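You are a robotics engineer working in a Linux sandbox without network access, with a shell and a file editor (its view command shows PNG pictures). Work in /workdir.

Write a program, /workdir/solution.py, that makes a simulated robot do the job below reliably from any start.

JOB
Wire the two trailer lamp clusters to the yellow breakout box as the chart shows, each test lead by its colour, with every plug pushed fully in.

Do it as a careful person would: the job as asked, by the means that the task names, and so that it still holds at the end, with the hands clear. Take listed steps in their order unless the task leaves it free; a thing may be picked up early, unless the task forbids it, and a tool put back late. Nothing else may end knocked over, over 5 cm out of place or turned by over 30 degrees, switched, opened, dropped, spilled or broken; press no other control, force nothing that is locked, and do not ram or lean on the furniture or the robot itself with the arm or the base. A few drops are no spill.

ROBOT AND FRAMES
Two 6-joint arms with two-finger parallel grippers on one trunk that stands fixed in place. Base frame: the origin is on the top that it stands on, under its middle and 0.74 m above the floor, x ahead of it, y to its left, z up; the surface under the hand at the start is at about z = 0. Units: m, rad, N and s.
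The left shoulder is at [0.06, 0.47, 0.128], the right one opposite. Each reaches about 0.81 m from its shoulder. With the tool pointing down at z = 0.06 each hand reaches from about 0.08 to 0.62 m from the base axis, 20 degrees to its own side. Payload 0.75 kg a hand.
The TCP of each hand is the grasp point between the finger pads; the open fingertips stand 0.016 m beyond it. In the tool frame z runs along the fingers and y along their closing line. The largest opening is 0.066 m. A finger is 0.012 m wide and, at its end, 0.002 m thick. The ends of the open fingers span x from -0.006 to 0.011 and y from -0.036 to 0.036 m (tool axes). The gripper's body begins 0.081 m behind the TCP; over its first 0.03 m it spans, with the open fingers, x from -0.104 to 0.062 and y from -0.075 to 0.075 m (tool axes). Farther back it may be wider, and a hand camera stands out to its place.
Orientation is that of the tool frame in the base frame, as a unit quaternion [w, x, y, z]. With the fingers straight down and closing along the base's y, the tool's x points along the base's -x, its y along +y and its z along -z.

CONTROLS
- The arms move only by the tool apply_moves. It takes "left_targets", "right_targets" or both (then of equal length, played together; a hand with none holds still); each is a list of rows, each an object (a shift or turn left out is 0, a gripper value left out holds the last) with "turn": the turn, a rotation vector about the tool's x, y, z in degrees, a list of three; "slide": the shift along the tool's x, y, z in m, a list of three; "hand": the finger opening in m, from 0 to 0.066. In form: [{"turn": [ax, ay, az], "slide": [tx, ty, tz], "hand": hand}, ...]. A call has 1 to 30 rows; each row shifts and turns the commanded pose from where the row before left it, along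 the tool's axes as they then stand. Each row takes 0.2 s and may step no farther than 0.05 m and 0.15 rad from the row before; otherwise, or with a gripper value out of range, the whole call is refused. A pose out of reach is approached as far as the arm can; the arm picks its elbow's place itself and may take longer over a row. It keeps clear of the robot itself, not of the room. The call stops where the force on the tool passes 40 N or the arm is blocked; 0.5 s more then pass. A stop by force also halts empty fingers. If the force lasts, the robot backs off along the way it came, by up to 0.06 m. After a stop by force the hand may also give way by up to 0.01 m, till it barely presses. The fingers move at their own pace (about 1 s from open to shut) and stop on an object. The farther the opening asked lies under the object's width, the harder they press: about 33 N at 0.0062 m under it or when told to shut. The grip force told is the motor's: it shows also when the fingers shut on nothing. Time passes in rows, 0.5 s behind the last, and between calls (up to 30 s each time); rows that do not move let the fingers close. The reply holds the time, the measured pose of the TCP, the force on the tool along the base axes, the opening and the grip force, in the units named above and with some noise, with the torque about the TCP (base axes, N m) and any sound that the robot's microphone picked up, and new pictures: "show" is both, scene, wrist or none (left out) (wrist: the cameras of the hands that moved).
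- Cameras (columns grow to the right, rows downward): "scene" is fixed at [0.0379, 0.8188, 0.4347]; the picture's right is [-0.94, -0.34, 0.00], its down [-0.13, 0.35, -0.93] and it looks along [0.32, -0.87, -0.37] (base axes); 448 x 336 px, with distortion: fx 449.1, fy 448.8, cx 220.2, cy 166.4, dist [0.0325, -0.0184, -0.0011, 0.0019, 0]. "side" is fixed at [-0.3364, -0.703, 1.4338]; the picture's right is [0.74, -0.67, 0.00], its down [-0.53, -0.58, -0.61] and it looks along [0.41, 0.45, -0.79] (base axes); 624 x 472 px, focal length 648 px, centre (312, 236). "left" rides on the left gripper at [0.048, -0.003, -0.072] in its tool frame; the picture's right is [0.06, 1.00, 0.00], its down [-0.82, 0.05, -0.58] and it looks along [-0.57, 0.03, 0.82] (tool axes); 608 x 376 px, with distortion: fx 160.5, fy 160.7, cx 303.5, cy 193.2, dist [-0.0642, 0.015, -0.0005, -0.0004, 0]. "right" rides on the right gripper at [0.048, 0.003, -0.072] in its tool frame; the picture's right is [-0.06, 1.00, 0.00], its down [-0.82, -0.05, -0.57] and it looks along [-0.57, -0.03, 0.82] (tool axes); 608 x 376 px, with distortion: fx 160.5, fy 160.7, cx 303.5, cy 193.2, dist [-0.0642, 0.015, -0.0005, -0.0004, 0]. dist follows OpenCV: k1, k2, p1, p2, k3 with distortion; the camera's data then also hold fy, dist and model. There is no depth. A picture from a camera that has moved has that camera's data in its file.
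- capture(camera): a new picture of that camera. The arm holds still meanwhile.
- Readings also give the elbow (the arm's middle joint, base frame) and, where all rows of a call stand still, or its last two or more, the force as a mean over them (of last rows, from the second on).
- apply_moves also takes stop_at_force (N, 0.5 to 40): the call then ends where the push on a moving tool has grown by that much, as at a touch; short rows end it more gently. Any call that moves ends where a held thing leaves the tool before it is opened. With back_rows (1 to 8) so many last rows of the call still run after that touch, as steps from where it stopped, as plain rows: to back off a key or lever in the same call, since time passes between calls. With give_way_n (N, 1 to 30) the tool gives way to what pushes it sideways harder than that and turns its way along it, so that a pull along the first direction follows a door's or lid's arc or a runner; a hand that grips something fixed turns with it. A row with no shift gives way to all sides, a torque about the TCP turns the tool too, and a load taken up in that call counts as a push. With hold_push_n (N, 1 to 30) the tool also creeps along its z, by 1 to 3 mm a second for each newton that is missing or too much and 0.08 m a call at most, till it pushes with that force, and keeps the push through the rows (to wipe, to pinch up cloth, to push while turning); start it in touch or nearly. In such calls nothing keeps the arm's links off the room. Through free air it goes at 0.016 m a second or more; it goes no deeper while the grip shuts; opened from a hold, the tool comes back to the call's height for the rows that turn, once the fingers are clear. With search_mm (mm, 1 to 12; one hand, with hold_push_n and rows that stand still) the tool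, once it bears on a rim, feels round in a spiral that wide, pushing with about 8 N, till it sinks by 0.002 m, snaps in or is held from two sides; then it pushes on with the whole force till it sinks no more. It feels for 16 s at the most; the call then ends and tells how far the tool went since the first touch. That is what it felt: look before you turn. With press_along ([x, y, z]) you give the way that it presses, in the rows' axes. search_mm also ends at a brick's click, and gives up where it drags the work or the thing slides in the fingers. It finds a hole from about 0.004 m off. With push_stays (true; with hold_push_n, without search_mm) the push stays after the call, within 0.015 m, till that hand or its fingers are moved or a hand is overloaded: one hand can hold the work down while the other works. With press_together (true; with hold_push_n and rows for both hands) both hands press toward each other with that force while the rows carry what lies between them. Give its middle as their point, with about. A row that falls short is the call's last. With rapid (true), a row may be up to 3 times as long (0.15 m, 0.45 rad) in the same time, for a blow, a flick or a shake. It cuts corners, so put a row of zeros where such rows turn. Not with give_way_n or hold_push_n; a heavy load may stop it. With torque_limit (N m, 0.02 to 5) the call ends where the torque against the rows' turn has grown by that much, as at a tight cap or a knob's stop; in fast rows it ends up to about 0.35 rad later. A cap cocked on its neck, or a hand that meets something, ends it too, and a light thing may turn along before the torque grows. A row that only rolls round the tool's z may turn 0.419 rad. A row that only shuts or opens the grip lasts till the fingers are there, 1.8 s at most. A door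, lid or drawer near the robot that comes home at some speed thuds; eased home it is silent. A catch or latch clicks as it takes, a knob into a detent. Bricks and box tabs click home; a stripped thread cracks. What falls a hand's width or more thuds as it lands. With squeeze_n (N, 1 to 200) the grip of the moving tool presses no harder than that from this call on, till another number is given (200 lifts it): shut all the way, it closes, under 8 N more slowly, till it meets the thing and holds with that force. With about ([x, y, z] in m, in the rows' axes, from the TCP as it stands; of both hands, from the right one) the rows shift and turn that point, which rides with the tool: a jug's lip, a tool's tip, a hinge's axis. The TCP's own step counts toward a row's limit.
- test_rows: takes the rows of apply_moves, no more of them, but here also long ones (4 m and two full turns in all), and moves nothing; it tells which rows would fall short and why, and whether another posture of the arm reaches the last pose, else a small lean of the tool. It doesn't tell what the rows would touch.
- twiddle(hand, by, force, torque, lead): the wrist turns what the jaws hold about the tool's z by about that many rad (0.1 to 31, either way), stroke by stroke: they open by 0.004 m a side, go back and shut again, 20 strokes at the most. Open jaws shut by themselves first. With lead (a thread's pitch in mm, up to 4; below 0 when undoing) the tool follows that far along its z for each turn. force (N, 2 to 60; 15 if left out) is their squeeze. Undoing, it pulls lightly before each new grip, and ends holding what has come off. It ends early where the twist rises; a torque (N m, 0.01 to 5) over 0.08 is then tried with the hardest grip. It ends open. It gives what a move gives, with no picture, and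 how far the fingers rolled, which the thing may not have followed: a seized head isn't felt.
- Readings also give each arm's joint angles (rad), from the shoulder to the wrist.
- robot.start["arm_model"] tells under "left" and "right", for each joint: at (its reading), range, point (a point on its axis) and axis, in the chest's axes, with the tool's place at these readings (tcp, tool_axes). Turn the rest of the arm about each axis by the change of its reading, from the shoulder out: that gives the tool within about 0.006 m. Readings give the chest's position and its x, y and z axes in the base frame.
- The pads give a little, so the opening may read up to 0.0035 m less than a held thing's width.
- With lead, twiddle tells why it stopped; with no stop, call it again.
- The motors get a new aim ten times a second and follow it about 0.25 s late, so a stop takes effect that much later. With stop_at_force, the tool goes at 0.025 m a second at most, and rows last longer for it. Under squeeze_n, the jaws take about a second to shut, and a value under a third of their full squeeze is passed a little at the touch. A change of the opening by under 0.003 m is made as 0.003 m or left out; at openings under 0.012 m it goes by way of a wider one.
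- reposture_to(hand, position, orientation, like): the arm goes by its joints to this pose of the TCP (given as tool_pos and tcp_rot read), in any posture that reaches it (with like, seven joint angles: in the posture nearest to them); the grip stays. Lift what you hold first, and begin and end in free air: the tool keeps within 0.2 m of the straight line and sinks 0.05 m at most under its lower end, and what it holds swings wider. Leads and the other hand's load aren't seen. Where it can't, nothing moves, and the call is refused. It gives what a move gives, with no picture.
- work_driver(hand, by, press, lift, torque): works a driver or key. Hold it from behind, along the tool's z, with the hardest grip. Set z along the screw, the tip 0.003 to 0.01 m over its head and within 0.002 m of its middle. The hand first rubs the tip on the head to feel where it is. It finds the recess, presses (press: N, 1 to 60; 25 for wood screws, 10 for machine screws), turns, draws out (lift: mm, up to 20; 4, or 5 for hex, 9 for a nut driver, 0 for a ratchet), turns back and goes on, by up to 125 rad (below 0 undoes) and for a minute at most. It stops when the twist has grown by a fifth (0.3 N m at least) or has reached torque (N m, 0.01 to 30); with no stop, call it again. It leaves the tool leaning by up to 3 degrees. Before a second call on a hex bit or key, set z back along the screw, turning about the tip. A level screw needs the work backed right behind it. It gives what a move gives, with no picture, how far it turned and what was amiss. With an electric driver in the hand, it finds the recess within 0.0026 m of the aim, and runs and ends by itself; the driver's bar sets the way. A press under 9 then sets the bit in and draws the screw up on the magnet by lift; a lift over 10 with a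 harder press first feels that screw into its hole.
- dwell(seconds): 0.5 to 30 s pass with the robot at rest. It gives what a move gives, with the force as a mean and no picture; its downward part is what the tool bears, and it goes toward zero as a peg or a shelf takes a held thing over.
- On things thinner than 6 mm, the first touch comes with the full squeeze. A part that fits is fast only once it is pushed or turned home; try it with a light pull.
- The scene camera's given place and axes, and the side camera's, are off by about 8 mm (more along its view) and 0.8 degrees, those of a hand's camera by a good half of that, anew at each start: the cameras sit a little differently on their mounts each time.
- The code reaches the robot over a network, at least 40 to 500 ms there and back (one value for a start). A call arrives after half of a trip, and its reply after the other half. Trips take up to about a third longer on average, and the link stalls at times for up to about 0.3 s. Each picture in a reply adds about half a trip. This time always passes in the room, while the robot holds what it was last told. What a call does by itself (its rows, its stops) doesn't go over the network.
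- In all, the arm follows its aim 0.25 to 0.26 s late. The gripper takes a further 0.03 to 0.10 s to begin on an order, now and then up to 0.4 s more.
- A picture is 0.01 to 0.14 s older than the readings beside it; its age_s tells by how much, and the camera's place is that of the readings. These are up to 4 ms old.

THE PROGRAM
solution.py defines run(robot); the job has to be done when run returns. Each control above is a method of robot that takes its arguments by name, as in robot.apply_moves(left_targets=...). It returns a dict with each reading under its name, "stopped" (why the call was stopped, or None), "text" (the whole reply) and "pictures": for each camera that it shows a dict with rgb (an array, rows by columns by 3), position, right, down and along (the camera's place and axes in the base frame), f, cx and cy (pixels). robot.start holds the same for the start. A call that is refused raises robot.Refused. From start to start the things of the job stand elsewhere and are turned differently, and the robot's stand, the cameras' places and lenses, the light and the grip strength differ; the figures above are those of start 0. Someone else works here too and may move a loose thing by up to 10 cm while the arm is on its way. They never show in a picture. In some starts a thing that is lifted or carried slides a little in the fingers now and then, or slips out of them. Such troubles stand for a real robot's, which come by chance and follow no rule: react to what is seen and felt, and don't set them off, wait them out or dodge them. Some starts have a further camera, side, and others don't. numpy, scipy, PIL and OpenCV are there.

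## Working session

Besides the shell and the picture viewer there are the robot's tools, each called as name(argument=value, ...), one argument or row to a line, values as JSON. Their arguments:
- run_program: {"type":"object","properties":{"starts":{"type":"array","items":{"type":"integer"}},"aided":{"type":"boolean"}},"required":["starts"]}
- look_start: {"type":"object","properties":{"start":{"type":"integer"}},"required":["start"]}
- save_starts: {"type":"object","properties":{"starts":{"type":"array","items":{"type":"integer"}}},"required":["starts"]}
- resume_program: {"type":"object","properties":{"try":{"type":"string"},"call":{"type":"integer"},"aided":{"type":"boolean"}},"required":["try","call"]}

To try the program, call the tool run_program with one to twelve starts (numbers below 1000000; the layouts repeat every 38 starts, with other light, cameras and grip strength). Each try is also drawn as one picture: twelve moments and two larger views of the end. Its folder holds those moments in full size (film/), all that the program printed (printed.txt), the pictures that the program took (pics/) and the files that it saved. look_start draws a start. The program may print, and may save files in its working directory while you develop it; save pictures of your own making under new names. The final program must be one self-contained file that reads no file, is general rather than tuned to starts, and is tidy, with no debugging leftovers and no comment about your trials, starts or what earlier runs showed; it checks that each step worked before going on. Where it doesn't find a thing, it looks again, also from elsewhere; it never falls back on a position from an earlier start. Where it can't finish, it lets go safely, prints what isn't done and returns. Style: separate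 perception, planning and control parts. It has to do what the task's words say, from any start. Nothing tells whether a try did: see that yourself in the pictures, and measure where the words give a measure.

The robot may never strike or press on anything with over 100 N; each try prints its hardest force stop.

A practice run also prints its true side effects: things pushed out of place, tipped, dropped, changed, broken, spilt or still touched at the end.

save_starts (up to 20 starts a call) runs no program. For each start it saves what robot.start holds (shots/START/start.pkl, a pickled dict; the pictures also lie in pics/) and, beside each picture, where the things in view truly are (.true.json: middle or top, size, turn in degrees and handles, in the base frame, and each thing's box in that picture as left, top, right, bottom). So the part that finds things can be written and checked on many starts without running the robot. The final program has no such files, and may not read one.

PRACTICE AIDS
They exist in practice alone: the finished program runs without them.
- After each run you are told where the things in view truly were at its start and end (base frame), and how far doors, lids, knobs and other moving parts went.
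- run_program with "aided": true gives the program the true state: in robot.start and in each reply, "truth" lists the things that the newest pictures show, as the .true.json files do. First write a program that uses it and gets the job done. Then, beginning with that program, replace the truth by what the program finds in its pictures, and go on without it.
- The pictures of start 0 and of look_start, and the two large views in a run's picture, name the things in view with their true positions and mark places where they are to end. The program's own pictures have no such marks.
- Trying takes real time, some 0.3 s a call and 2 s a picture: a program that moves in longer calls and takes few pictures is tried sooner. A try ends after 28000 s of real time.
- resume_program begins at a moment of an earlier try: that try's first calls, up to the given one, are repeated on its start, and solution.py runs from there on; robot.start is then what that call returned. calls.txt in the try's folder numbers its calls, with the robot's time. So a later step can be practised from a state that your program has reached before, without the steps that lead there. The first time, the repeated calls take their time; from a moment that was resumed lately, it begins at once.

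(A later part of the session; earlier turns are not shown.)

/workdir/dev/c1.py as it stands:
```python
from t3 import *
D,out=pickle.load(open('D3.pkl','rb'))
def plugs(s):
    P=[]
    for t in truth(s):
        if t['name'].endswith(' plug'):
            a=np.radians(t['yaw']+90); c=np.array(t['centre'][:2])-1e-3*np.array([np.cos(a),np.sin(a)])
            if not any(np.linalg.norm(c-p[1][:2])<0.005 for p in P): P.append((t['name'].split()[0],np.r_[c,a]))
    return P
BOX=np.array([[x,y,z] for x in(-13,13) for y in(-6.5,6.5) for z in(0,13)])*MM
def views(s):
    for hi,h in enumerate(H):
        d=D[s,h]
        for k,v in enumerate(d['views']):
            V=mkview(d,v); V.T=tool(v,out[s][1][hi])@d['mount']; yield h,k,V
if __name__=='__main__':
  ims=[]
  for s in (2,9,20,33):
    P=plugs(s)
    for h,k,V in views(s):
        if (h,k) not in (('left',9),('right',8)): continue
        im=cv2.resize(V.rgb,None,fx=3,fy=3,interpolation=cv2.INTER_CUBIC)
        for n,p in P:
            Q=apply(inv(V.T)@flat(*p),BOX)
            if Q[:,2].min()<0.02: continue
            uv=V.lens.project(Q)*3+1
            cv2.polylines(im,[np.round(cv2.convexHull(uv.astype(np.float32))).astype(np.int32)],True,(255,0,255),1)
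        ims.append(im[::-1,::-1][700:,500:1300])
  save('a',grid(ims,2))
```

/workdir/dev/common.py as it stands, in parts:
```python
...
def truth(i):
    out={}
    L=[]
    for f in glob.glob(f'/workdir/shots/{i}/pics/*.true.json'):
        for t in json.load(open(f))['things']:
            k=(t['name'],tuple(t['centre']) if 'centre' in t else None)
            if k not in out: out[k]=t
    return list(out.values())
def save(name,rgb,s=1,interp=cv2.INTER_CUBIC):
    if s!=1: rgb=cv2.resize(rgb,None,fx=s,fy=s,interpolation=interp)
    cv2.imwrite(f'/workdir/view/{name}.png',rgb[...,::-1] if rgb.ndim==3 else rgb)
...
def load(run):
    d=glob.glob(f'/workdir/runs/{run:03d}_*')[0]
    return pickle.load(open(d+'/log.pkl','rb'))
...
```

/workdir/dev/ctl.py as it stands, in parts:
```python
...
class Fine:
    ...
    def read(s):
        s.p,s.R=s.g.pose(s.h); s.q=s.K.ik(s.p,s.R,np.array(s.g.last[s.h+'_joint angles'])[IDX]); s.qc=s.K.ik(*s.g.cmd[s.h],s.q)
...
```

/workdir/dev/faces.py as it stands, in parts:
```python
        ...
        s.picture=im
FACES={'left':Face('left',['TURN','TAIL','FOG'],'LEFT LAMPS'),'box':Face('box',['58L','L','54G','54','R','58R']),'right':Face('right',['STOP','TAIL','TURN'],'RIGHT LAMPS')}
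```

```bash
mkdir -p /workdir/dev/src; cd /workdir/dev/src; cat > 1_base.py <<'E'
"""Wire two trailer lamp clusters to the yellow breakout box with six coloured test leads.

Parts: the job and its things, perception, planning, control, and the work itself.
Lengths are in metres unless multiplied by MM; poses are 4 x 4 matrices.
"""
from dataclasses import dataclass

import cv2
import numpy as np
from scipy.optimize import least_squares
from scipy.spatial.transform import Rotation

MM = 1e-3
DEG = np.pi / 180

# ======================================================================================
# The job and its things
# ======================================================================================

# The wiring chart: each lead joins a socket of the box to a socket of a lamp cluster.
CHART = {
    "yellow": (("box", "L"), ("left", "TURN")),
    "blue": (("box", "54G"), ("left", "FOG")),
    "black": (("box", "58L"), ("left", "TAIL")),
    "brown": (("box", "58R"), ("right", "TAIL")),
    "red": (("box", "54"), ("right", "STOP")),
    "green": (("box", "R"), ("right", "TURN")),
}
COLOUR_OF = {socket: colour for colour, sockets in CHART.items() for socket in sockets}

# A plug's frame lies in the middle of its body, with x toward the pin and z up.
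HALF_BODY = 13 * MM
HALF_WIDTH = 6.5 * MM
PIN = 14 * MM
PIN_TIP = np.array([HALF_BODY + PIN, 0, 0])

# A unit's frame lies on the bench under the middle of its face, with x into the face and z up.
SOCKET_HEIGHT = 36 * MM

# Outline of one finger as the hand's camera sees it (tool frame, y from the pad outward).
FINGER = np.array([[-27.6, 7.7, -60], [0.2, 0, 16], [9.9, 0, 16], [9.9, 2.1, 16], [21.1, 26.2, -40]]) * MM
FINGER_HEEL = FINGER[2]
WIDE_OPEN = 66 * MM


def turn(vector):
    return cv2.Rodrigues(np.asarray(vector, float))[0]


def pose(rotation=np.eye(3), place=(0, 0, 0)):
    result = np.eye(4)
    result[:3, :3], result[:3, 3] = rotation, place
    return result


def flat(x, y, yaw=0.0, z=0.0):
    """The pose of a level thing."""
    return pose(turn([0, 0, yaw]), [x, y, z])


def inverse(frame):
    return pose(frame[:3, :3].T, -frame[:3, :3].T @ frame[:3, 3])


def apply(frame, points):
    return np.asarray(points) @ frame[:3, :3].T + frame[:3, 3]


def moved(frame, shift, spin=(0, 0, 0)):
    """A pose shifted along the base axes and turned about its own origin."""
    return pose(turn(spin) @ frame[:3, :3], frame[:3, 3] + shift)


def heading(frame):
    return np.arctan2(frame[1, 0], frame[0, 0])


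def wrap(angle):
    return (angle + np.pi) % (2 * np.pi) - np.pi


def tilted(tilt, yaw=0.0):
    """The tool's orientation with the fingers leaning forward from straight down."""
    return turn([0, 0, yaw]) @ turn([0, -tilt, 0]) @ np.diag([-1.0, 1.0, -1.0])


def corners(low, high):
    return np.stack(np.meshgrid(*zip(low, high)), -1).reshape(-1, 3)


E
cat > 2_camera.py <<'E'
# ======================================================================================
# Perception: cameras
# ======================================================================================


def sample(image, pixels, mode=cv2.INTER_LINEAR):
    pixels = np.asarray(pixels, np.float32)
    return cv2.remap(image, pixels[..., 0], pixels[..., 1], mode)


def fill_hull(image, pixels, value):
    hull = cv2.convexHull(np.clip(pixels, -5000, 5000).astype(np.float32))
    cv2.fillConvexPoly(image, np.round(hull * 16).astype(np.int32), value, shift=4)


class Lens:
    def __init__(self, picture):
        self.focal = np.array([picture["f"], picture.get("fy", picture["f"])])
        self.centre = np.array([picture["cx"], picture["cy"]])
        self.distortion = np.array(picture.get("dist", np.zeros(5)), float)
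        self.shape = picture["rgb"].shape[:2]

    def project(self, points):
        """Pixels of points given in the camera's frame."""
        depth = np.maximum(points[..., 2], MM)
        x, y = points[..., 0] / depth, points[..., 1] / depth
        k1, k2, p1, p2, k3 = self.distortion
        r2 = np.minimum(x * x + y * y, 9)
        gain = 1 + r2 * (k1 + r2 * (k2 + r2 * k3))
        bent = [x * gain + 2 * p1 * x * y + p2 * (r2 + 2 * x * x), y * gain + p1 * (r2 + 2 * y * y) + 2 * p2 * x * y]
        return np.stack(bent, -1) * self.focal + self.centre


def finger_points(mount, side, opening):
    """One finger's outline in the camera's frame."""
    return apply(inverse(mount), (FINGER + [0, opening / 2, 0]) * [1, side, 1])


def finger_edges(lens, mount, opening):
    """Pixels along the edges of both fingers, with the outward normal at each."""
    pixels, normals = [], []
    for side in (1, -1):
        outline = finger_points(mount, side, opening)
        for a, b, span in ((0, 1, (0.05, 0.93, 16)), (1, 2, (0.3, 0.7, 4)), (3, 4, (0.08, 0.75, 14))):
            edge = outline[b] - outline[a]
            points = outline[a] + np.linspace(*span)[:, None] * edge
            along = lens.project(points + 0.01 * edge) - lens.project(points)
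            pixels.append(lens.project(points))
            normals.append(side * along[:, ::-1] * [1, -1] / np.linalg.norm(along, axis=1)[:, None])
    return np.vstack(pixels), np.vstack(normals)


def fit_mount(lens, nominal, shots):
    """The camera's true pose on the hand, from pictures (opening, rgb) of the fingers over the bare bench.

    Also returns the share of the fingers' outline that agrees with it."""
    shots = [(opening, rgb.max(2).astype(np.float32)) for opening, rgb in shots]

    def mount(x):
        return nominal @ pose(turn(x[3:]), x[:3])

    def contrast(x):
        pixels, normals = finger_edges(lens, mount(x), shots[0][0])
        outside, inside = sample(shots[0][1], np.stack([pixels + 3 * normals, pixels - 3 * normals]))
        return np.mean(outside - inside)

    def seen_edges(opening, grey, x, reach):
        pixels, normals = finger_edges(lens, mount(x), opening)
        steps = np.arange(-reach, reach + 0.01, 0.25)
        profile = sample(grey, pixels[:, None] + normals[:, None] * steps[:, None])
        dark, light = np.median(profile[:, :4], 1)[:, None], np.median(profile[:, -4:], 1)[:, None]
        lit = np.clip((profile - dark) / (light - dark + 1e-3), 0, 1).sum(1) * 0.25
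        return opening, pixels + normals * (reach + 0.125 - lit)[:, None], (light - dark)[:, 0] > 60

    def misfit(x, edges):
        parts = [x / 0.01]
        for opening, seen, clear in edges:
            pixels, normals = finger_edges(lens, mount(x), opening)
            parts.append(((seen - pixels) * normals).sum(1)[clear] / 0.3)
        return np.concatenate(parts)

    grid = np.mgrid[-12:13:2, -12:13:2, -25:26:5].reshape(3, -1).T * MM
    x = max(np.c_[grid, 0 * grid], key=contrast)
    for reach in (7, 5, 3.5):
        edges = [seen_edges(opening, grey, x, reach) for opening, grey in shots]
        fit = least_squares(misfit, x, x_scale=0.01, loss="cauchy", args=(edges,))
        x = fit.x
    return mount(x), np.sum(abs(fit.fun[6:]) < 2) / sum(len(seen) for _, seen, _ in edges)


def clear_of_fingers(lens, mount, opening):
    """A mask of the pixels that the gripper does not hide."""
    mask = np.ones(lens.shape, np.uint8)
    for side in (1, -1):
        root, toe, heel, rim, back = finger_points(mount, side, opening)
        inner = lens.project(np.vstack([np.linspace(root, toe, 8), heel]))
        outer = lens.project(np.linspace(rim, rim + 0.85 * (back - rim), 8))
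        knee = outer[-1]
        out, up = np.sign(knee[0] - inner[-1, 0]), np.sign(inner[0, 1] - inner[-1, 1])
        far_side, far_top = lens.centre + [400 * out, 300 * up]
        beyond = [knee + [30 * out, -8 * up], [far_side, knee[1] - 20 * up], [far_side, far_top], [inner[0, 0], far_top]]
        cv2.fillPoly(mask, [np.round(np.vstack([inner, outer, beyond]) * 16).astype(np.int32)], 0, shift=4)
    return cv2.erode(mask, np.ones((3, 3)))


class View:
    """A picture of a hand's camera, with the state of the arm that took it."""

    def __init__(self, arm, rgb):
        self.arm, self.lens, self.rgb = arm, arm.lens, rgb
        self.image = rgb.astype(np.float32)
        self.reading, self.opening = arm.reading, arm.opening
        self.sensitivity = arm.model.sensitivity(arm.joints, arm.reading)
        self.clear = clear_of_fingers(arm.lens, arm.mount, arm.opening)

    @property
    def tool(self):
        return self.arm.model.corrected(self.reading, self.sensitivity)

    @property
    def camera(self):
        return self.tool @ self.arm.mount

    def project(self, points):
        return self.lens.project(apply(inverse(self.camera), points))

    def hide(self, mask, frame, low, high):
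        """Clears the part of a mask that a box, given in its own frame, covers."""
        points = np.stack(np.meshgrid(*np.linspace(low, high, 5).T), -1).reshape(-1, 3)
        points = apply(inverse(self.camera) @ frame, points)
        points = points[points[:, 2] > 0.3 * np.linalg.norm(points, axis=1)]
        if len(points) > 2:
            fill_hull(mask, self.lens.project(points), 0)


E
cat > 3_units.py <<'E'
# ======================================================================================
# Perception: the box and the lamp clusters
# ======================================================================================

# Width and height of the print on the labels, in mm.
PRINT_SIZE = {"TURN": (27, 7.3), "STOP": (27, 7.5), "TAIL": (26, 9), "FOG": (26, 9), "58L": (22, 9), "L": (6.5, 9),
              "54G": (24, 9), "54": (15, 9), "R": (7.5, 9), "58R": (24, 9), "LEFT LAMPS": (82, 10), "RIGHT LAMPS": (90, 10)}


def on_face(u, z):
    """The point of a unit's frame that lies u mm right of the face's middle and z mm over the bench."""
    u, z = np.broadcast_arrays(u, z)
    return np.stack([0 * u, -u, z], -1) * MM


class Drawing:
    """A picture of a unit's face, drawn in mm."""

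    SCALE = 4

    def __init__(self):
        self.image = np.full((150 * self.SCALE, 250 * self.SCALE, 3), (150, 120, 85), np.float32)

    def pixel(self, u, z):
        return np.stack([np.asarray(u) + 125, 140 - np.asarray(z)], -1) * self.SCALE - 0.5

    def area(self, u, z, width, height):
        left, top = np.round(self.pixel(u - width / 2, z + height / 2) + 0.5).astype(int)
        return self.image[top:top + round(height * self.SCALE), left:left + round(width * self.SCALE)]

    def disc(self, u, z, diameter, colour):
        centre = tuple(np.round(self.pixel(u, z) * 16).astype(int))
        cv2.circle(self.image, centre, int(diameter * self.SCALE * 8), colour, -1, shift=4)

    def text(self, words, u, z, colour):
        ink = np.zeros((120, 70 * len(words)), np.uint8)
        cv2.putText(ink, words, (10, 90), cv2.FONT_HERSHEY_SIMPLEX, 3, 255, 13)
        x, y, width, height = cv2.boundingRect(ink)
        area = self.area(u, z, *PRINT_SIZE[words])
        ink = cv2.resize(ink[y:y + height, x:x + width], area.shape[1::-1], interpolation=cv2.INTER_AREA)
        area += (np.array(colour) - area) * ink[..., None] / 255

    def template(self, us, zs, blur):
        """The drawing at these columns and rows, blurred by so many mm across and up."""
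        pixels = self.pixel(*np.meshgrid(us, zs))
        low = np.maximum(pixels.min((0, 1)).astype(int) - 30, 0)
        high = pixels.max((0, 1)).astype(int) + 30
        part = self.image[low[1]:high[1], low[0]:high[0]]
        return sample(cv2.GaussianBlur(part, (0, 0), blur[0] * self.SCALE, sigmaY=blur[1] * self.SCALE), pixels - low)


class Unit:
    """The breakout box or a lamp cluster: how its face looks, and where it was last seen."""

    def __init__(self, name, labels, caption=None):
        self.name, self.frame = name, None
        self.width, height, pitch, label_width = (145, 126, 46, 32) if caption else (212, 72, 34, 30)
        self.low = np.array([-8 if caption else 0, -self.width / 2, 0]) * MM
        self.high = np.array([100, self.width / 2, height]) * MM
        self.drawing = Drawing()
        self.drawing.area(0, height / 2 + 3, self.width, height - 6)[:] = (25, 22, 20) if caption else (190, 145, 20)
        self.sockets, self.marks = {}, {}
        for index, label in enumerate(labels):
            u = (index - (len(labels) - 1) / 2) * pitch
            self.sockets[label] = on_face(u, SOCKET_HEIGHT / MM)
            self.drawing.area(u, 54, label_width, 13 if caption else 12.5)[:] = (215, 200, 185)
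            self.drawing.text(label, u, 54, (25, 22, 20))
            for diameter, colour in ((15, (165, 130, 90)), (9, (45, 38, 30)), (4.4, (10, 10, 10))):
                self.drawing.disc(u, SOCKET_HEIGHT / MM, diameter, colour)
            self.marks["label", label] = (u, 54, 38 if caption else 33, 18)
            self.marks["ring", label] = (u, SOCKET_HEIGHT / MM, 20, 19)
        if caption:
            self.drawing.text(caption, 0, 14, (190, 180, 170))
            self.marks["caption", "start"], self.marks["caption", "end"] = (-24, 14, 44, 14), (24, 14, 44, 14)

    def seat(self, label):
        """The pose of a plug that is fully home in a socket."""
        return self.frame @ pose(place=self.sockets[label] - [HALF_BODY, 0, 0])


def make_units():
    units = (Unit("left", ("TURN", "TAIL", "FOG"), "LEFT LAMPS"), Unit("box", ("58L", "L", "54G", "54", "R", "58R")),
             Unit("right", ("STOP", "TAIL", "TURN"), "RIGHT LAMPS"))
    return {unit.name: unit for unit in units}


def correlate(image, valid, template, least_share):
    """Normalised correlation over the valid pixels only, and the valid share, at each offset."""

    def slide(a, b):
        return cv2.matchTemplate(np.ascontiguousarray(a), np.ascontiguousarray(b), cv2.TM_CCORR)

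    valid, ones = valid.astype(np.float32), np.ones(template.shape[:2], np.float32)
    count = np.maximum(slide(valid, ones), 1)
    cross = image_spread = template_spread = 0
    for channel in range(3):
        a = (image[..., channel] - image[..., channel].mean()) * valid
        b = template[..., channel] - template[..., channel].mean()
        sum_a, sum_b = slide(a, ones), slide(valid, b)
        cross = cross + slide(a, b) - sum_a * sum_b / count
        image_spread = image_spread + slide(a * a, ones) - sum_a * sum_a / count
        template_spread = template_spread + slide(valid, b * b) - sum_b * sum_b / count
    score = cross / np.sqrt(np.maximum(image_spread, count) * np.maximum(template_spread, count))
    share = count / ones.size
    return np.where(share >= least_share, score, -1), share


def summit(score):
    """Column, row and height of a score map's highest point, or None if that lies on its border."""
    row, column = np.unravel_index(score.argmax(), score.shape)
    around = score[max(row - 1, 0):row + 2, max(column - 1, 0):column + 2]
    if around.shape != (3, 3) or around.min() <= -1:
        return None
    across, down = (0.5 * (a - c) / min(a - 2 * b + c, -1e-9) for a, b, c in (around[1], around[:, 1]))
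    return column + across, row + down, around[1, 1]


def search_face(view, unit, rolls=(0,), yaws=(-12, 0, 12), rise=10):
    """Looks for a unit's face anywhere ahead. Returns the match's score and the unit's pose in the camera's frame.

    Rolls (degrees) and rise (mm) allow for a camera whose own pose is not well known."""
    step, camera = 2.0, view.camera
    us, zs = np.arange(-unit.width / 2 - 4, unit.width / 2 + 4.1, step), np.arange(68, 4, -step)
    template = unit.drawing.template(us, zs, (1.5, 1.5))
    wall = on_face(*np.meshgrid(np.arange(-330, 330, step), np.arange(68 + rise, 4 - rise, -step)))
    best = (-1, None)
    for roll in rolls:
        from_base = inverse(moved(camera, np.zeros(3), [roll * DEG, 0, 0]))
        for yaw in yaws:
            for distance in np.arange(0.08, 0.42, 0.0125):
                plane = from_base @ flat(camera[0, 3] + distance, camera[1, 3], yaw * DEG)
                pixels = view.lens.project(apply(plane, wall))
                score, share = correlate(sample(view.image, pixels), sample(view.clear, pixels) > 0, template, 0.6)
                score = score * share ** 0.3
                spot = np.unravel_index(score.argmax(), score.shape)
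                if score[spot] > best[0]:
                    best = (score[spot], plane @ pose(place=wall[spot] - on_face(us[0], zs[0])))
    return best


@dataclass
class Sighting:
    """A label, ring or caption of a unit, found in a view."""

    view: View
    unit: Unit
    mark: tuple
    point: np.ndarray
    pixel: np.ndarray


def sight_marks(view, unit, in_camera, reach, covered=(), least=0.72):
    """Finds a unit's marks within reach (mm) of where its pose in the camera's frame puts them."""
    found = []
    for mark, (u, z, width, height) in unit.marks.items():
        points = apply(in_camera, on_face(np.array([u, u + 1, u]), np.array([z, z, z + 1])))
        pixels = view.lens.project(points)
        inside = np.all((pixels[0] > 5) & (pixels[0] < np.array(view.lens.shape[::-1]) - 5))
        if points[0, 2] < 0.04 or not inside or (mark[0] == "ring" and (unit.name, mark[1]) in covered):
            continue
        pixel_size = np.linalg.norm(np.linalg.pinv((pixels[1:] - pixels[0]).T), axis=1)
        if pixel_size.max() > (2.2 if mark[0] == "ring" else 3.2):
            continue
        step = max(0.4, 0.5 * pixel_size.min())
        margin = int(reach / step) + 1

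        def grid(extra):
            across, up = int(width / 2 / step) + extra, int(height / 2 / step) + extra
            return u + step * np.arange(-across, across + 1), z - step * np.arange(-up, up + 1)

        window = view.lens.project(apply(in_camera, on_face(*np.meshgrid(*grid(margin)))))
        template = unit.drawing.template(*grid(0), 0.9 * pixel_size)
        peak = summit(correlate(sample(view.image, window), sample(view.clear, window) > 0, template, 0.7)[0])
        if peak and peak[2] > least:
            seen = on_face(u + (peak[0] - margin) * step, z - (peak[1] - margin) * step)
            found.append(Sighting(view, unit, mark, on_face(u, z), view.lens.project(apply(in_camera, seen))))
    return found


def calibrate(sightings):
    """Fits the errors of the arms' readings and the places of the units to all sightings together."""
    views = list({id(s.view): s.view for s in sightings}.values())
    models = list({id(v.arm): v.arm.model for v in views}.values())
    units = list({s.unit.name: s.unit for s in sightings}.values())
    groups = [(view, unit, [s for s in sightings if s.view is view and s.unit is unit]) for view in views for unit in units]
    groups = [(view, unit, np.array([s.point for s in seen]), np.array([s.pixel for s in seen]))
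              for view, unit, seen in groups if seen]
    count = len(models) * len(ERROR_SPREAD)
    places = np.ravel([(*unit.frame[:2, 3], heading(unit.frame)) for unit in units])

    def misfit(x):
        for model, errors in zip(models, x[:count].reshape(len(models), -1)):
            model.errors = errors * ERROR_SPREAD
        for unit, place in zip(units, x[count:].reshape(-1, 3)):
            unit.frame = flat(*place)
        parts = [(view.project(apply(unit.frame, points)) - pixels).ravel() / 0.4 for view, unit, points, pixels in groups]
        return np.concatenate(parts + [x[:count], (x[count:] - places) / 0.3])

    start = np.concatenate([model.errors / ERROR_SPREAD for model in models] + [places])
    misfit(least_squares(misfit, start, loss="soft_l1", x_scale="jac", max_nfev=30).x)


def fit_unit(sightings, frame, spread):
    """A unit's pose as one camera sees it: the given one, shifted and turned within spread (x, y, z, yaw).

    Also returns the sightings that agree with it."""
    view = sightings[0].view
    points, pixels = np.array([s.point for s in sightings]), np.array([s.pixel for s in sightings])

    def placed(x):
        x = x * spread
        return moved(frame, x[:3], [0, 0, x[3]])

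    def misfit(x):
        return np.r_[(view.project(apply(placed(x), points)) - pixels).ravel() / 0.4, x]

    fit = least_squares(misfit, least_squares(misfit, np.zeros(4), loss="soft_l1").x, loss="cauchy", f_scale=2)
    errors = np.linalg.norm(fit.fun[:-4].reshape(-1, 2), axis=1)
    return placed(fit.x), [s for s, error in zip(sightings, errors) if error < 4]


E
cat > 4_plugs.py <<'E'
# ======================================================================================
# Perception: the leads
# ======================================================================================

# Each colour from brightly lit to shaded, as log(R/G), log(B/G) and log(G) relative to the bench's own colour.
PALETTE = {
    "bench": [(-0.13, 0.1, 0.25), (0, 0, 0), (0.1, -0.1, -0.45), (0.12, -0.05, -1.2)],
    "black": [(-0.17, 0.27, -0.45), (-0.13, 0.25, -1.4), (0.1, 0.15, -1.9), (0.15, 0.1, -2.8)],
    "blue": [(-0.5, 0.55, -0.05), (-0.75, 0.85, -0.3), (-0.72, 1.05, -1.3), (-0.5, 0.95, -1.9), (-0.3, 0.7, -2.3)],
    "green": [(-0.7, -0.15, 0.2), (-1.2, -0.5, -0.1), (-1.15, -0.8, -0.8), (-0.6, -0.5, -1.9)],
    "yellow": [(-0.15, -0.4, 0.35), (-0.1, -0.9, 0.25), (0.1, -1.5, -0.05), (0.22, -1.65, -0.7), (0.25, -1.2, -1.4)],
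    "brown": [(0.27, -0.12, -0.25), (0.42, -0.33, -0.65), (0.6, -0.62, -1.2), (0.72, -0.65, -1.9), (0.7, -0.3, -2.3)],
    "red": [(0.55, 0.18, -0.4), (1.0, 0.15, -0.95), (1.5, -0.2, -1.7), (1.8, 0, -2.4)],
}
CODE = {name: index + 1 for index, name in enumerate(PALETTE)}
UNSEEN, BENCH = 0, CODE["bench"]

# The part of the bench on which leads are looked for.
WORK_LOW, WORK_HIGH = np.array([0.06, -0.34]), np.array([0.54, 0.52])


def colour_codes(image, bench_colour):
    """The code of the palette's nearest colour for each pixel."""
    weights = np.float32([10, 10, 3.3])
    shades = [(CODE[name], shade) for name, line in PALETTE.items()
              for a, b in zip(line, line[1:]) for shade in np.linspace(a, b, 5)]
    codes, shades = np.uint8([code for code, _ in shades]), np.float32([shade for _, shade in shades]) * weights
    red, green, blue = np.log((cv2.GaussianBlur(image, (0, 0), 0.6) + 8) / (np.float32(bench_colour) + 8)).T
    features = np.stack([red - green, blue - green, green], -1) * weights
    offsets = (shades * shades).sum(1) / 2
    return np.array([codes[np.argmax(line @ shades.T - offsets, 1)] for line in features]).T.copy()


@dataclass
class Plug:
    colour: str
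    frame: np.ndarray
    score: float

    @property
    def place(self):
        return self.frame[:2, 3]


def plug_parts():
    """Points whose convex hulls are a plug's body, its strain relief and the first bit of its cord."""
    angles = np.arange(8) * np.pi / 4

    def ring(x, radius):
        return np.c_[np.full(8, x), radius * np.cos(angles), radius * np.sin(angles)]

    half = np.array([HALF_BODY, HALF_WIDTH, HALF_WIDTH])
    body = np.vstack([corners(-size, size) for size in half - (1 - np.eye(3)) * MM])
    return body, np.vstack([ring(-13, 3.3), ring(-25, 2.3)]) * MM, np.vstack([ring(-25, 1.6), ring(-34, 1.6)]) * MM


PLUG_PARTS = plug_parts()


class BenchView:
    """What a view shows of the bench and the leads on it, as colour codes."""

    def __init__(self, view, obstacles):
        self.view, self.eye = view, view.camera[:3, 3]
        visible = view.clear.copy()
        for box in obstacles:
            view.hide(visible, *box)
        points = self.grid(WORK_LOW, WORK_HIGH, MM)
        self.pixels = view.project(points)
        self.sharp = np.linalg.norm(points - self.eye, axis=-1) < min(0.4, 3.2 * self.eye[2])
        self.sharp &= sample(visible, self.pixels, cv2.INTER_NEAREST) > 0
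        bare = sample(view.image, self.pixels[::4, ::4])[self.sharp[::4, ::4]]
        self.bench_colour = np.median(bare if len(bare) else view.image.reshape(-1, 3), 0)
        self.all_codes = colour_codes(view.image, self.bench_colour)
        self.codes = self.all_codes * visible
        self.plan = sample(self.codes, self.pixels, cv2.INTER_NEAREST) * self.sharp

    @staticmethod
    def grid(low, high, step):
        """Points at the height of a lying plug's axis; rows run along y and columns along x."""
        x, y = np.meshgrid(*(a + step * np.arange(round((b - a) / step) + 1) for a, b in zip(low, high)))
        return np.stack([x, y, np.full_like(x, HALF_WIDTH)], -1)

    def codes_at(self, points):
        pixels = self.view.project(points)
        return sample(self.codes, pixels.reshape(-1, pixels.shape[-2], 2), cv2.INTER_NEAREST).reshape(pixels.shape[:-1])

    def outline_template(self, frame, step, radius):
        """+1 where the camera sees a plug that lies so, -1 in a band round it; drawn in the plan's plane."""
        size = 2 * round(radius / step) + 1
        shape = np.zeros((size, size), np.uint8)
        for part in PLUG_PARTS:
            rays = apply(frame, part) - self.eye
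            spots = self.eye[:2] + rays[:, :2] * (HALF_WIDTH - self.eye[2]) / rays[:, 2:]
            fill_hull(shape, (spots - frame[:2, 3]) / step + size // 2, 1)
        band = cv2.dilate(shape, cv2.getStructuringElement(cv2.MORPH_ELLIPSE, (2 * round(3 * MM / step) + 1,) * 2))
        template = 2 * shape.astype(np.float32) - band
        return template / np.abs(template).sum()

    def match(self, colour, place, headings, step, reach):
        """The plug that best explains the picture within reach of a place, at one of these headings."""
        radius, reach = 44 * MM, round(reach / step) * step
        codes = self.codes_at(self.grid(place - radius - reach, place + radius + reach, step))
        evidence = np.select([codes == CODE[colour], codes == BENCH, codes == UNSEEN], [1, -1, 0], -0.6).astype(np.float32)
        best = None
        for angle in headings:
            template = self.outline_template(flat(*place, angle, HALF_WIDTH), step, radius)
            _, score, _, spot = cv2.minMaxLoc(cv2.matchTemplate(evidence, template, cv2.TM_CCORR))
            if best is None or score > best.score:
                best = Plug(colour, flat(*(place - reach + step * np.array(spot)), wrap(angle), HALF_WIDTH), score)
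        return best

    def refine(self, plug):
        for spread, step, reach in ((12 * DEG, MM, 5 * MM), (3 * DEG, 0.5 * MM, 2 * MM)):
            plug = self.match(plug.colour, plug.place, heading(plug.frame) + np.linspace(-spread, spread, 7), step, reach)
        return plug

    def plugs(self, colour, near=None, least=0.5):
        """The plugs of a colour that lie on the bench (within 0.06 m of near, if given), best match first."""
        solid = cv2.GaussianBlur((self.plan == CODE[colour]).astype(np.float32), (0, 0), 5)
        found = []
        for _ in range(12):
            _, density, _, spot = cv2.minMaxLoc(solid)
            if density < 0.5:
                break
            cv2.circle(solid, spot, 16, 0, -1)
            place = WORK_LOW + np.array(spot) * MM
            if near is not None and np.linalg.norm(place - near) > 0.06:
                continue
            plug = self.match(colour, place, np.arange(0, 360, 15) * DEG, MM, 12 * MM)
            if plug.score > least - 0.15:
                found.append(self.refine(plug))
        return distinct([plug for plug in found if plug.score > least])


def distinct(plugs, apart=12 * MM):
    """The best of each group of plugs that stand for the same one, best first."""
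    kept = []
    for plug in sorted(plugs, key=lambda p: -p.score):
        if all(other.colour != plug.colour or np.linalg.norm(other.place - plug.place) > apart for other in kept):
            kept.append(plug)
    return kept


E
cat > 5_arm.py <<'E'
# ======================================================================================
# Planning: the arms' geometry
# ======================================================================================

# How far the readings may be off: six joint offsets, the tool's place and turn, height, and two joints' sag.
ERROR_SPREAD = np.r_[[0.03] * 6, [0.004] * 3, [0.015] * 3, 0.003, 0.01, 0.01]
MOVING_JOINTS = [0, 1, 3, 4, 5, 6]
JOINT_STIFFNESS = np.array([75, 250, 300, 75, 150, 50.0])


class ArmModel:
    """An arm's kinematics, and the errors by which its readings differ from the truth."""

    def __init__(self, start, name):
        model, chest = start["arm_model"][name], np.array(start["chest position"])
        self.rest, self.ranges = np.array(model["at"])[MOVING_JOINTS], np.array(model["range"])[MOVING_JOINTS]
        self.points, self.axes = np.array(model["point"])[MOVING_JOINTS] + chest, np.array(model["axis"])[MOVING_JOINTS]
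        self.axes = self.axes / np.linalg.norm(self.axes, axis=1)[:, None]
        self.tool = pose(Rotation.from_matrix(np.transpose(model["tool_axes"])).as_matrix(), model["tcp"] + chest)
        self.shoulder, elbow, wrist = self.points[[1, 2, 4]]
        self.wrist = apply(inverse(self.tool), wrist)
        self.span = np.linalg.norm(elbow - self.shoulder) + np.linalg.norm(wrist - elbow)
        self.errors = np.zeros(len(ERROR_SPREAD))

    def forward(self, joints):
        """The tool's pose and the Jacobian at these joint angles."""
        chain, axes, points = np.eye(4), [], []
        for axis, point, angle in zip(self.axes, self.points, joints - self.rest):
            axes.append(chain[:3, :3] @ axis)
            points.append(apply(chain, point))
            rotation = turn(axis * angle)
            chain = chain @ pose(rotation, point - rotation @ point)
        tool = chain @ self.tool
        return tool, np.vstack([np.cross(axes, tool[:3, 3] - points).T, np.transpose(axes)])

    def solve(self, goal, joints=None):
        """Joint angles that put the tool at a pose, or None."""
        joints = self.rest if joints is None else joints
        for _ in range(40):
            tool, jacobian = self.forward(joints)
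            gap = np.r_[goal[:3, 3] - tool[:3, 3], Rotation.from_matrix(goal[:3, :3] @ tool[:3, :3].T).as_rotvec()]
            if abs(gap).max() < 1e-4:
                return joints
            step = np.linalg.lstsq(jacobian, gap, rcond=None)[0]
            joints = joints + step * min(1, 0.3 / abs(step).max())
        return None

    def slack(self, goal):
        """By how much the arm could reach farther than this pose; negative if it cannot get there."""
        slack = self.span - np.linalg.norm(apply(goal, self.wrist) - self.shoulder)
        if slack < 0:
            return slack
        joints = self.solve(goal)
        inside = joints is not None and np.all((joints > self.ranges[:, 0] + 0.1) & (joints < self.ranges[:, 1] - 0.1))
        return slack if inside else -0.1

    def sensitivity(self, joints, reading):
        """How each of the errors shifts and turns the tool."""
        jacobian = self.forward(joints)[1]
        result = np.zeros((6, len(ERROR_SPREAD)))
        result[:, :6], result[:3, 6:9], result[3:, 9:12], result[2, 12] = jacobian, reading[:3, :3], reading[:3, :3], 1
        for column, joint in ((13, 1), (14, 2)):
            lever = (jacobian[:3, joint] + np.cross(jacobian[3:, joint], -0.12 * reading[:3, 2]))[2]
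            result[:, column] = jacobian[:, joint] * lever / 0.4
        return result

    def corrected(self, reading, sensitivity):
        """The tool's true pose at a reading."""
        error = sensitivity @ self.errors
        return moved(reading, error[:3], error[3:])

    def reading_for(self, goal, joints):
        """The reading at which the tool truly has this pose."""
        reading = goal
        for _ in range(2):
            solved = self.solve(reading, joints)
            joints = joints if solved is None else solved
            error = self.sensitivity(joints, reading) @ self.errors
            reading = moved(goal, -error[:3], -error[3:])
        return reading

    def give(self, joints, force, lever):
        """The shift and turn by which the command must lead the tool so that it exerts a force at a lever."""
        jacobian = self.forward(joints)[1]
        return jacobian @ (jacobian.T @ np.r_[force, np.cross(lever, force)] / JOINT_STIFFNESS)


E
cd ..; cat > lib.py <<'E'
import glob,types,sys
def build(parts='12345'):
    src=''.join(open(f).read() for f in sorted(glob.glob('/workdir/dev/src/*.py')) if f.split('/')[-1][0] in parts)
    m=types.ModuleType('sol'); sys.modules['sol']=m; open('/tmp/sol_lib.py','w').write(src); exec(compile(src,'/tmp/sol_lib.py','exec'),m.__dict__); return m
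E
cat > c3.py <<'E'
from common import *
import lib,time,types
import c1
S=lib.build(); from sol import *
D,out=c1.D,c1.out
def arms(s):
    st=pickle.load(open(glob.glob(f'/workdir/runs/0*_start{s}/log.pkl')[-1] if s not in(0,) else '/workdir/runs/007_start0/log.pkl','rb'))[0][2]
    A={}
    for hi,h in enumerate(('left','right')):
        a=types.SimpleNamespace(name=h,lens=Lens(st['pictures'][h]),mount=D[s,h]['mount'],model=ArmModel(st,h)); a.model.errors=out[s][1][hi]; A[h]=a
    return A
def getviews(s):
    A=arms(s); 
    for h in A:
        for k,v in enumerate(D[s,h]['views']):
            a=A[h]; a.reading=v['read']; a.opening=v['w']; a.joints=v['q']; yield h,k,View(a,v['rgb'])
def units(s):
    U=make_units()
    for u,f in zip(U.values(),out[s][2]): u.frame=flat(*f)
    return U
PAL=np.uint8([[128,128,128],[230,210,180],[0,0,0],[0,60,255],[0,170,0],[255,240,0],[130,60,10],[255,0,0]])
if __name__=='__main__':
  ims=[]
  for s in (2,5,9,20,27,33):
    U=units(s); P=c1.plugs(s)
    for h,k,V in getviews(s):
        if k not in(5,6,8): continue
        t=time.time(); B=BenchView(V,[(u.frame,u.low-3*MM,u.high+3*MM) for u in U.values()]); t1=time.time()-t; o=[]
        im=PAL[B.plan].copy()
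        for c in CHART:
            for p in B.plugs(c,least=0.4):
                q=[x[1] for x in P if x[0]==c and np.linalg.norm(x[1][:2]-p.place)<0.02]
                o.append(f'{c[:3]} {p.score:.2f}'+(' (%.0f,%.0f,%.0f)'%(*((p.place-q[0][:2])*1e3),wrap(heading(p.frame)-q[0][2])/DEG) if q else '' if c=='green' else ' FALSE'+str(p.place.round(2))))
                a=(p.place-WORK_LOW)/MM; cv2.line(im,tuple(a.astype(int)),tuple((a+30*p.frame[:2,0]).astype(int)),(255,0,255),1)
        if k!=6: print(s,h,k,'%.1f %.1f'%(t1,time.time()-t),'|'.join(o))
        if k==5 and h=='left' or k==6 and h=='right': ims.append(im.transpose(1,0,2)[::-1,::-1][40:330,60:])
  save('a',grid(ims,2))
E
python c3.py
```

```text
2 left 5 0.1 0.7 yel 0.80 (-7,3,1)|yel 0.77 (-6,2,0)|blu 0.77 (-5,3,-1)|blu 0.77 (-6,4,0)|bla 0.57 (-9,4,4)|bla 0.53 (-9,4,7)|bro 0.84 (-9,2,2)|bro 0.50 (-9,1,1)|red 0.72 (-3,2,-2)|gre 0.82|gre 0.82
2 left 8 0.0 0.7 yel 0.85 (-6,1,1)|yel 0.75 (-5,0,-2)|bla 0.63 (-10,2,175)|bla 0.54 (-8,2,-3)|bro 0.81 (-8,1,2)|bro 0.80 (-7,2,2)|gre 0.51
2 right 5 0.0 0.7 yel 0.78 (-6,4,2)|yel 0.77 (-5,3,0)|yel 0.51 (-19,3,3)|yel 0.49 FALSE[0.32 0.12]|blu 0.69 (-5,3,-2)|blu 0.69 (-4,4,3)|bro 0.89 (-6,2,2)|red 0.82 (-3,2,-1)|red 0.78 (-3,2,-1)|gre 0.80|gre 0.79
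2 right 8 0.0 0.7 yel 0.84 (-5,3,1)|yel 0.73 (-6,3,8)|yel 0.51 (-18,3,4)|blu 0.78 (-4,4,0)|blu 0.63 (-4,3,-1)|red 0.86 (-3,2,0)|red 0.83 (-3,2,0)|gre 0.80
5 left 5 0.0 0.8 yel 0.78 (9,-2,1)|yel 0.72 (8,-3,1)|blu 0.77 (7,-3,-1)|blu 0.75 (7,-3,-2)|bla 0.47 (10,1,8)|bla 0.43 (8,-2,-5)|bro 0.82 (8,-1,2)|bro 0.80 (7,-1,1)|red 0.80 (7,-3,-2)|red 0.76 (6,-2,-0)|gre 0.80|gre 0.78
5 left 8 0.0 0.8 yel 0.82 (7,-3,-1)|yel 0.47 (-5,0,176)|yel 0.43 (2,-2,-1)|bla 0.50 (9,1,10)|bro 0.84 (6,-2,0)|bro 0.83 (6,-2,0)|gre 0.80|gre 0.77
5 right 5 0.0 0.9 yel 0.77 (9,-1,-2)|yel 0.76 (9,-1,-2)|yel 0.57 FALSE[ 0.3  -0.32]|yel 0.55 FALSE[ 0.32 -0.32]|yel 0.46 (-5,0,3)|blu 0.77 (7,-3,0)|blu 0.75 (8,-2,1)|red 0.81 (7,-3,-1)|red 0.80 (7,-3,-0)|red 0.62 FALSE[ 0.38 -0.33]|gre 0.81|gre 0.78
5 right 8 0.0 0.8 yel 0.82 (10,-1,1)|yel 0.81 (9,-1,-2)|blu 0.78 (7,-3,-1)|blu 0.78 (8,-2,1)|red 0.83 (8,-4,-0)|red 0.80 (7,-4,1)
9 left 5 0.0 0.8 yel 0.74 (0,2,-1)|yel 0.73 (1,1,1)|blu 0.69 (-0,1,-4)|blu 0.67 (0,1,-4)|bla 0.51 (-1,3,8)|bla 0.50 (-0,4,8)|bro 0.80 (-1,2,1)|bro 0.79 (0,2,1)|red 0.81 (1,1,-1)|gre 0.75|gre 0.71
9 left 8 0.0 0.8 yel 0.83 (2,-1,-1)|yel 0.78 (0,0,-2)|bla 0.67 (0,2,3)|bla 0.63 (1,-0,-5)|bro 0.55 (2,1,-2)|bro 0.50 (-2,1,-2)|gre 0.78|gre 0.77
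9 right 5 0.0 0.8 yel 0.73 (2,2,0)|yel 0.71 (1,3,-2)|yel 0.45 (-13,6,3)|blu 0.74 (1,1,-1)|blu 0.72 (1,1,0)|bro 0.83 (1,2,1)|red 0.81 (2,1,2)|red 0.80 (1,1,-1)|gre 0.81|gre 0.76
9 right 8 0.0 0.6 yel 0.58 (-3,3,2)|blu 0.75 (1,1,-2)|red 0.83 (1,1,-1)|red 0.46 (3,2,170)
20 left 5 0.0 0.7 yel 0.79 (2,-5,0)|yel 0.76 (3,-5,-1)|blu 0.70 (-0,-6,2)|blu 0.68 (-1,-7,1)|bla 0.62 (5,-3,2)|bla 0.56 (4,-5,-5)|bro 0.80 (2,-4,0)|bro 0.75 (2,-5,-1)|red 0.53 (-1,-7,3)|gre 0.79|gre 0.78
20 left 8 0.0 0.6 yel 0.83 (2,-4,0)|yel 0.81 (2,-5,-1)|bla 0.72 (5,-5,-4)|bla 0.70 (4,-3,1)|bro 0.80 (5,-5,-3)|gre 0.49
20 right 5 0.0 0.7 yel 0.76 (3,-1,0)|yel 0.76 (3,-2,-2)|yel 0.55 (-9,-4,3)|yel 0.51 (-12,-5,3)|blu 0.70 (1,-5,-2)|blu 0.65 (-0,-5,-0)|bro 0.82 (1,-3,2)|red 0.77 (-0,-5,-1)|red 0.75 (-1,-5,-2)|gre 0.79|gre 0.79
20 right 8 0.0 1.1 yel 0.84 (3,-3,0)|yel 0.83 (4,-4,-1)|yel 0.54 (-8,-6,2)|blu 0.79 (2,-6,-2)|bro 0.76 (3,-4,5)|red 0.81 (1,-6,-0)|red 0.80 (1,-7,-2)|gre 0.84|gre 0.81
27 left 5 0.0 0.7 yel 0.80 (1,-4,-2)|yel 0.77 (-0,-5,-1)|blu 0.73 (-1,-5,-3)|blu 0.72 (-2,-5,-4)|bla 0.57 (2,-3,8)|bla 0.51 (2,-2,8)|bro 0.86 (1,-4,0)|bro 0.84 (0,-5,-2)|gre 0.81|gre 0.74
27 left 8 0.0 0.6 yel 0.84 (1,-5,-2)|yel 0.83 (1,-6,-2)|bla 0.60 (-1,-6,-168)|bla 0.45 (4,-2,3)|bro 0.68 (1,-4,-2)|gre 0.48
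27 right 5 0.0 0.7 yel 0.78 (-0,-3,0)|yel 0.73 (1,-2,-1)|yel 0.52 (-14,-2,2)|yel 0.47 (-14,-1,4)|blu 0.70 (-2,-3,1)|blu 0.68 (-2,-4,-2)|bro 0.86 (1,-4,1)|bro 0.85 (1,-5,-1)|red 0.75 (-5,-5,-1)|red 0.70 (-6,-4,-2)|gre 0.77|gre 0.62
27 right 8 0.0 0.6 yel 0.84 (0,-4,1)|yel 0.44 (9,-3,-110)|blu 0.76 (-2,-4,-2)|blu 0.54 (-2,-4,-3)|bro 0.63 (1,-6,1)|red 0.76 (-5,-4,-1)|gre 0.42|gre 0.42
33 left 5 0.0 0.6 yel 0.81 (-1,-1,0)|yel 0.79 (-0,-1,-1)|blu 0.74 (-1,-1,-2)|blu 0.69 (-2,-1,-1)|bla 0.53 (1,-1,-2)|bla 0.46 (0,-2,-10)|bro 0.82 (-1,-1,0)|bro 0.81 (0,-1,1)|gre 0.82|gre 0.80
33 left 8 0.0 0.7 yel 0.84 (-2,-1,-1)|yel 0.83 (-2,-1,-1)|bla 0.57 (2,2,7)|bla 0.52 (-3,1,-172)|bro 0.82 (-0,-1,-1)|gre 0.64
33 right 5 0.0 0.6 yel 0.79 (-0,1,0)|yel 0.77 (-0,0,-1)|blu 0.70 (-1,-2,-2)|blu 0.65 (-2,-2,-3)|bro 0.83 (-1,-1,1)|red 0.81 (-2,-1,-1)|red 0.78 (-3,-1,-1)|gre 0.79|gre 0.79
33 right 8 0.0 0.8 yel 0.86 (0,-1,-1)|yel 0.72 (1,-1,10)|blu 0.78 (-1,-2,-2)|blu 0.71 (-2,-3,-3)|bro 0.59 (-1,-2,3)|red 0.86 (-1,-2,0)|red 0.72 (-1,-2,-2)|gre 0.84|gre 0.80
```

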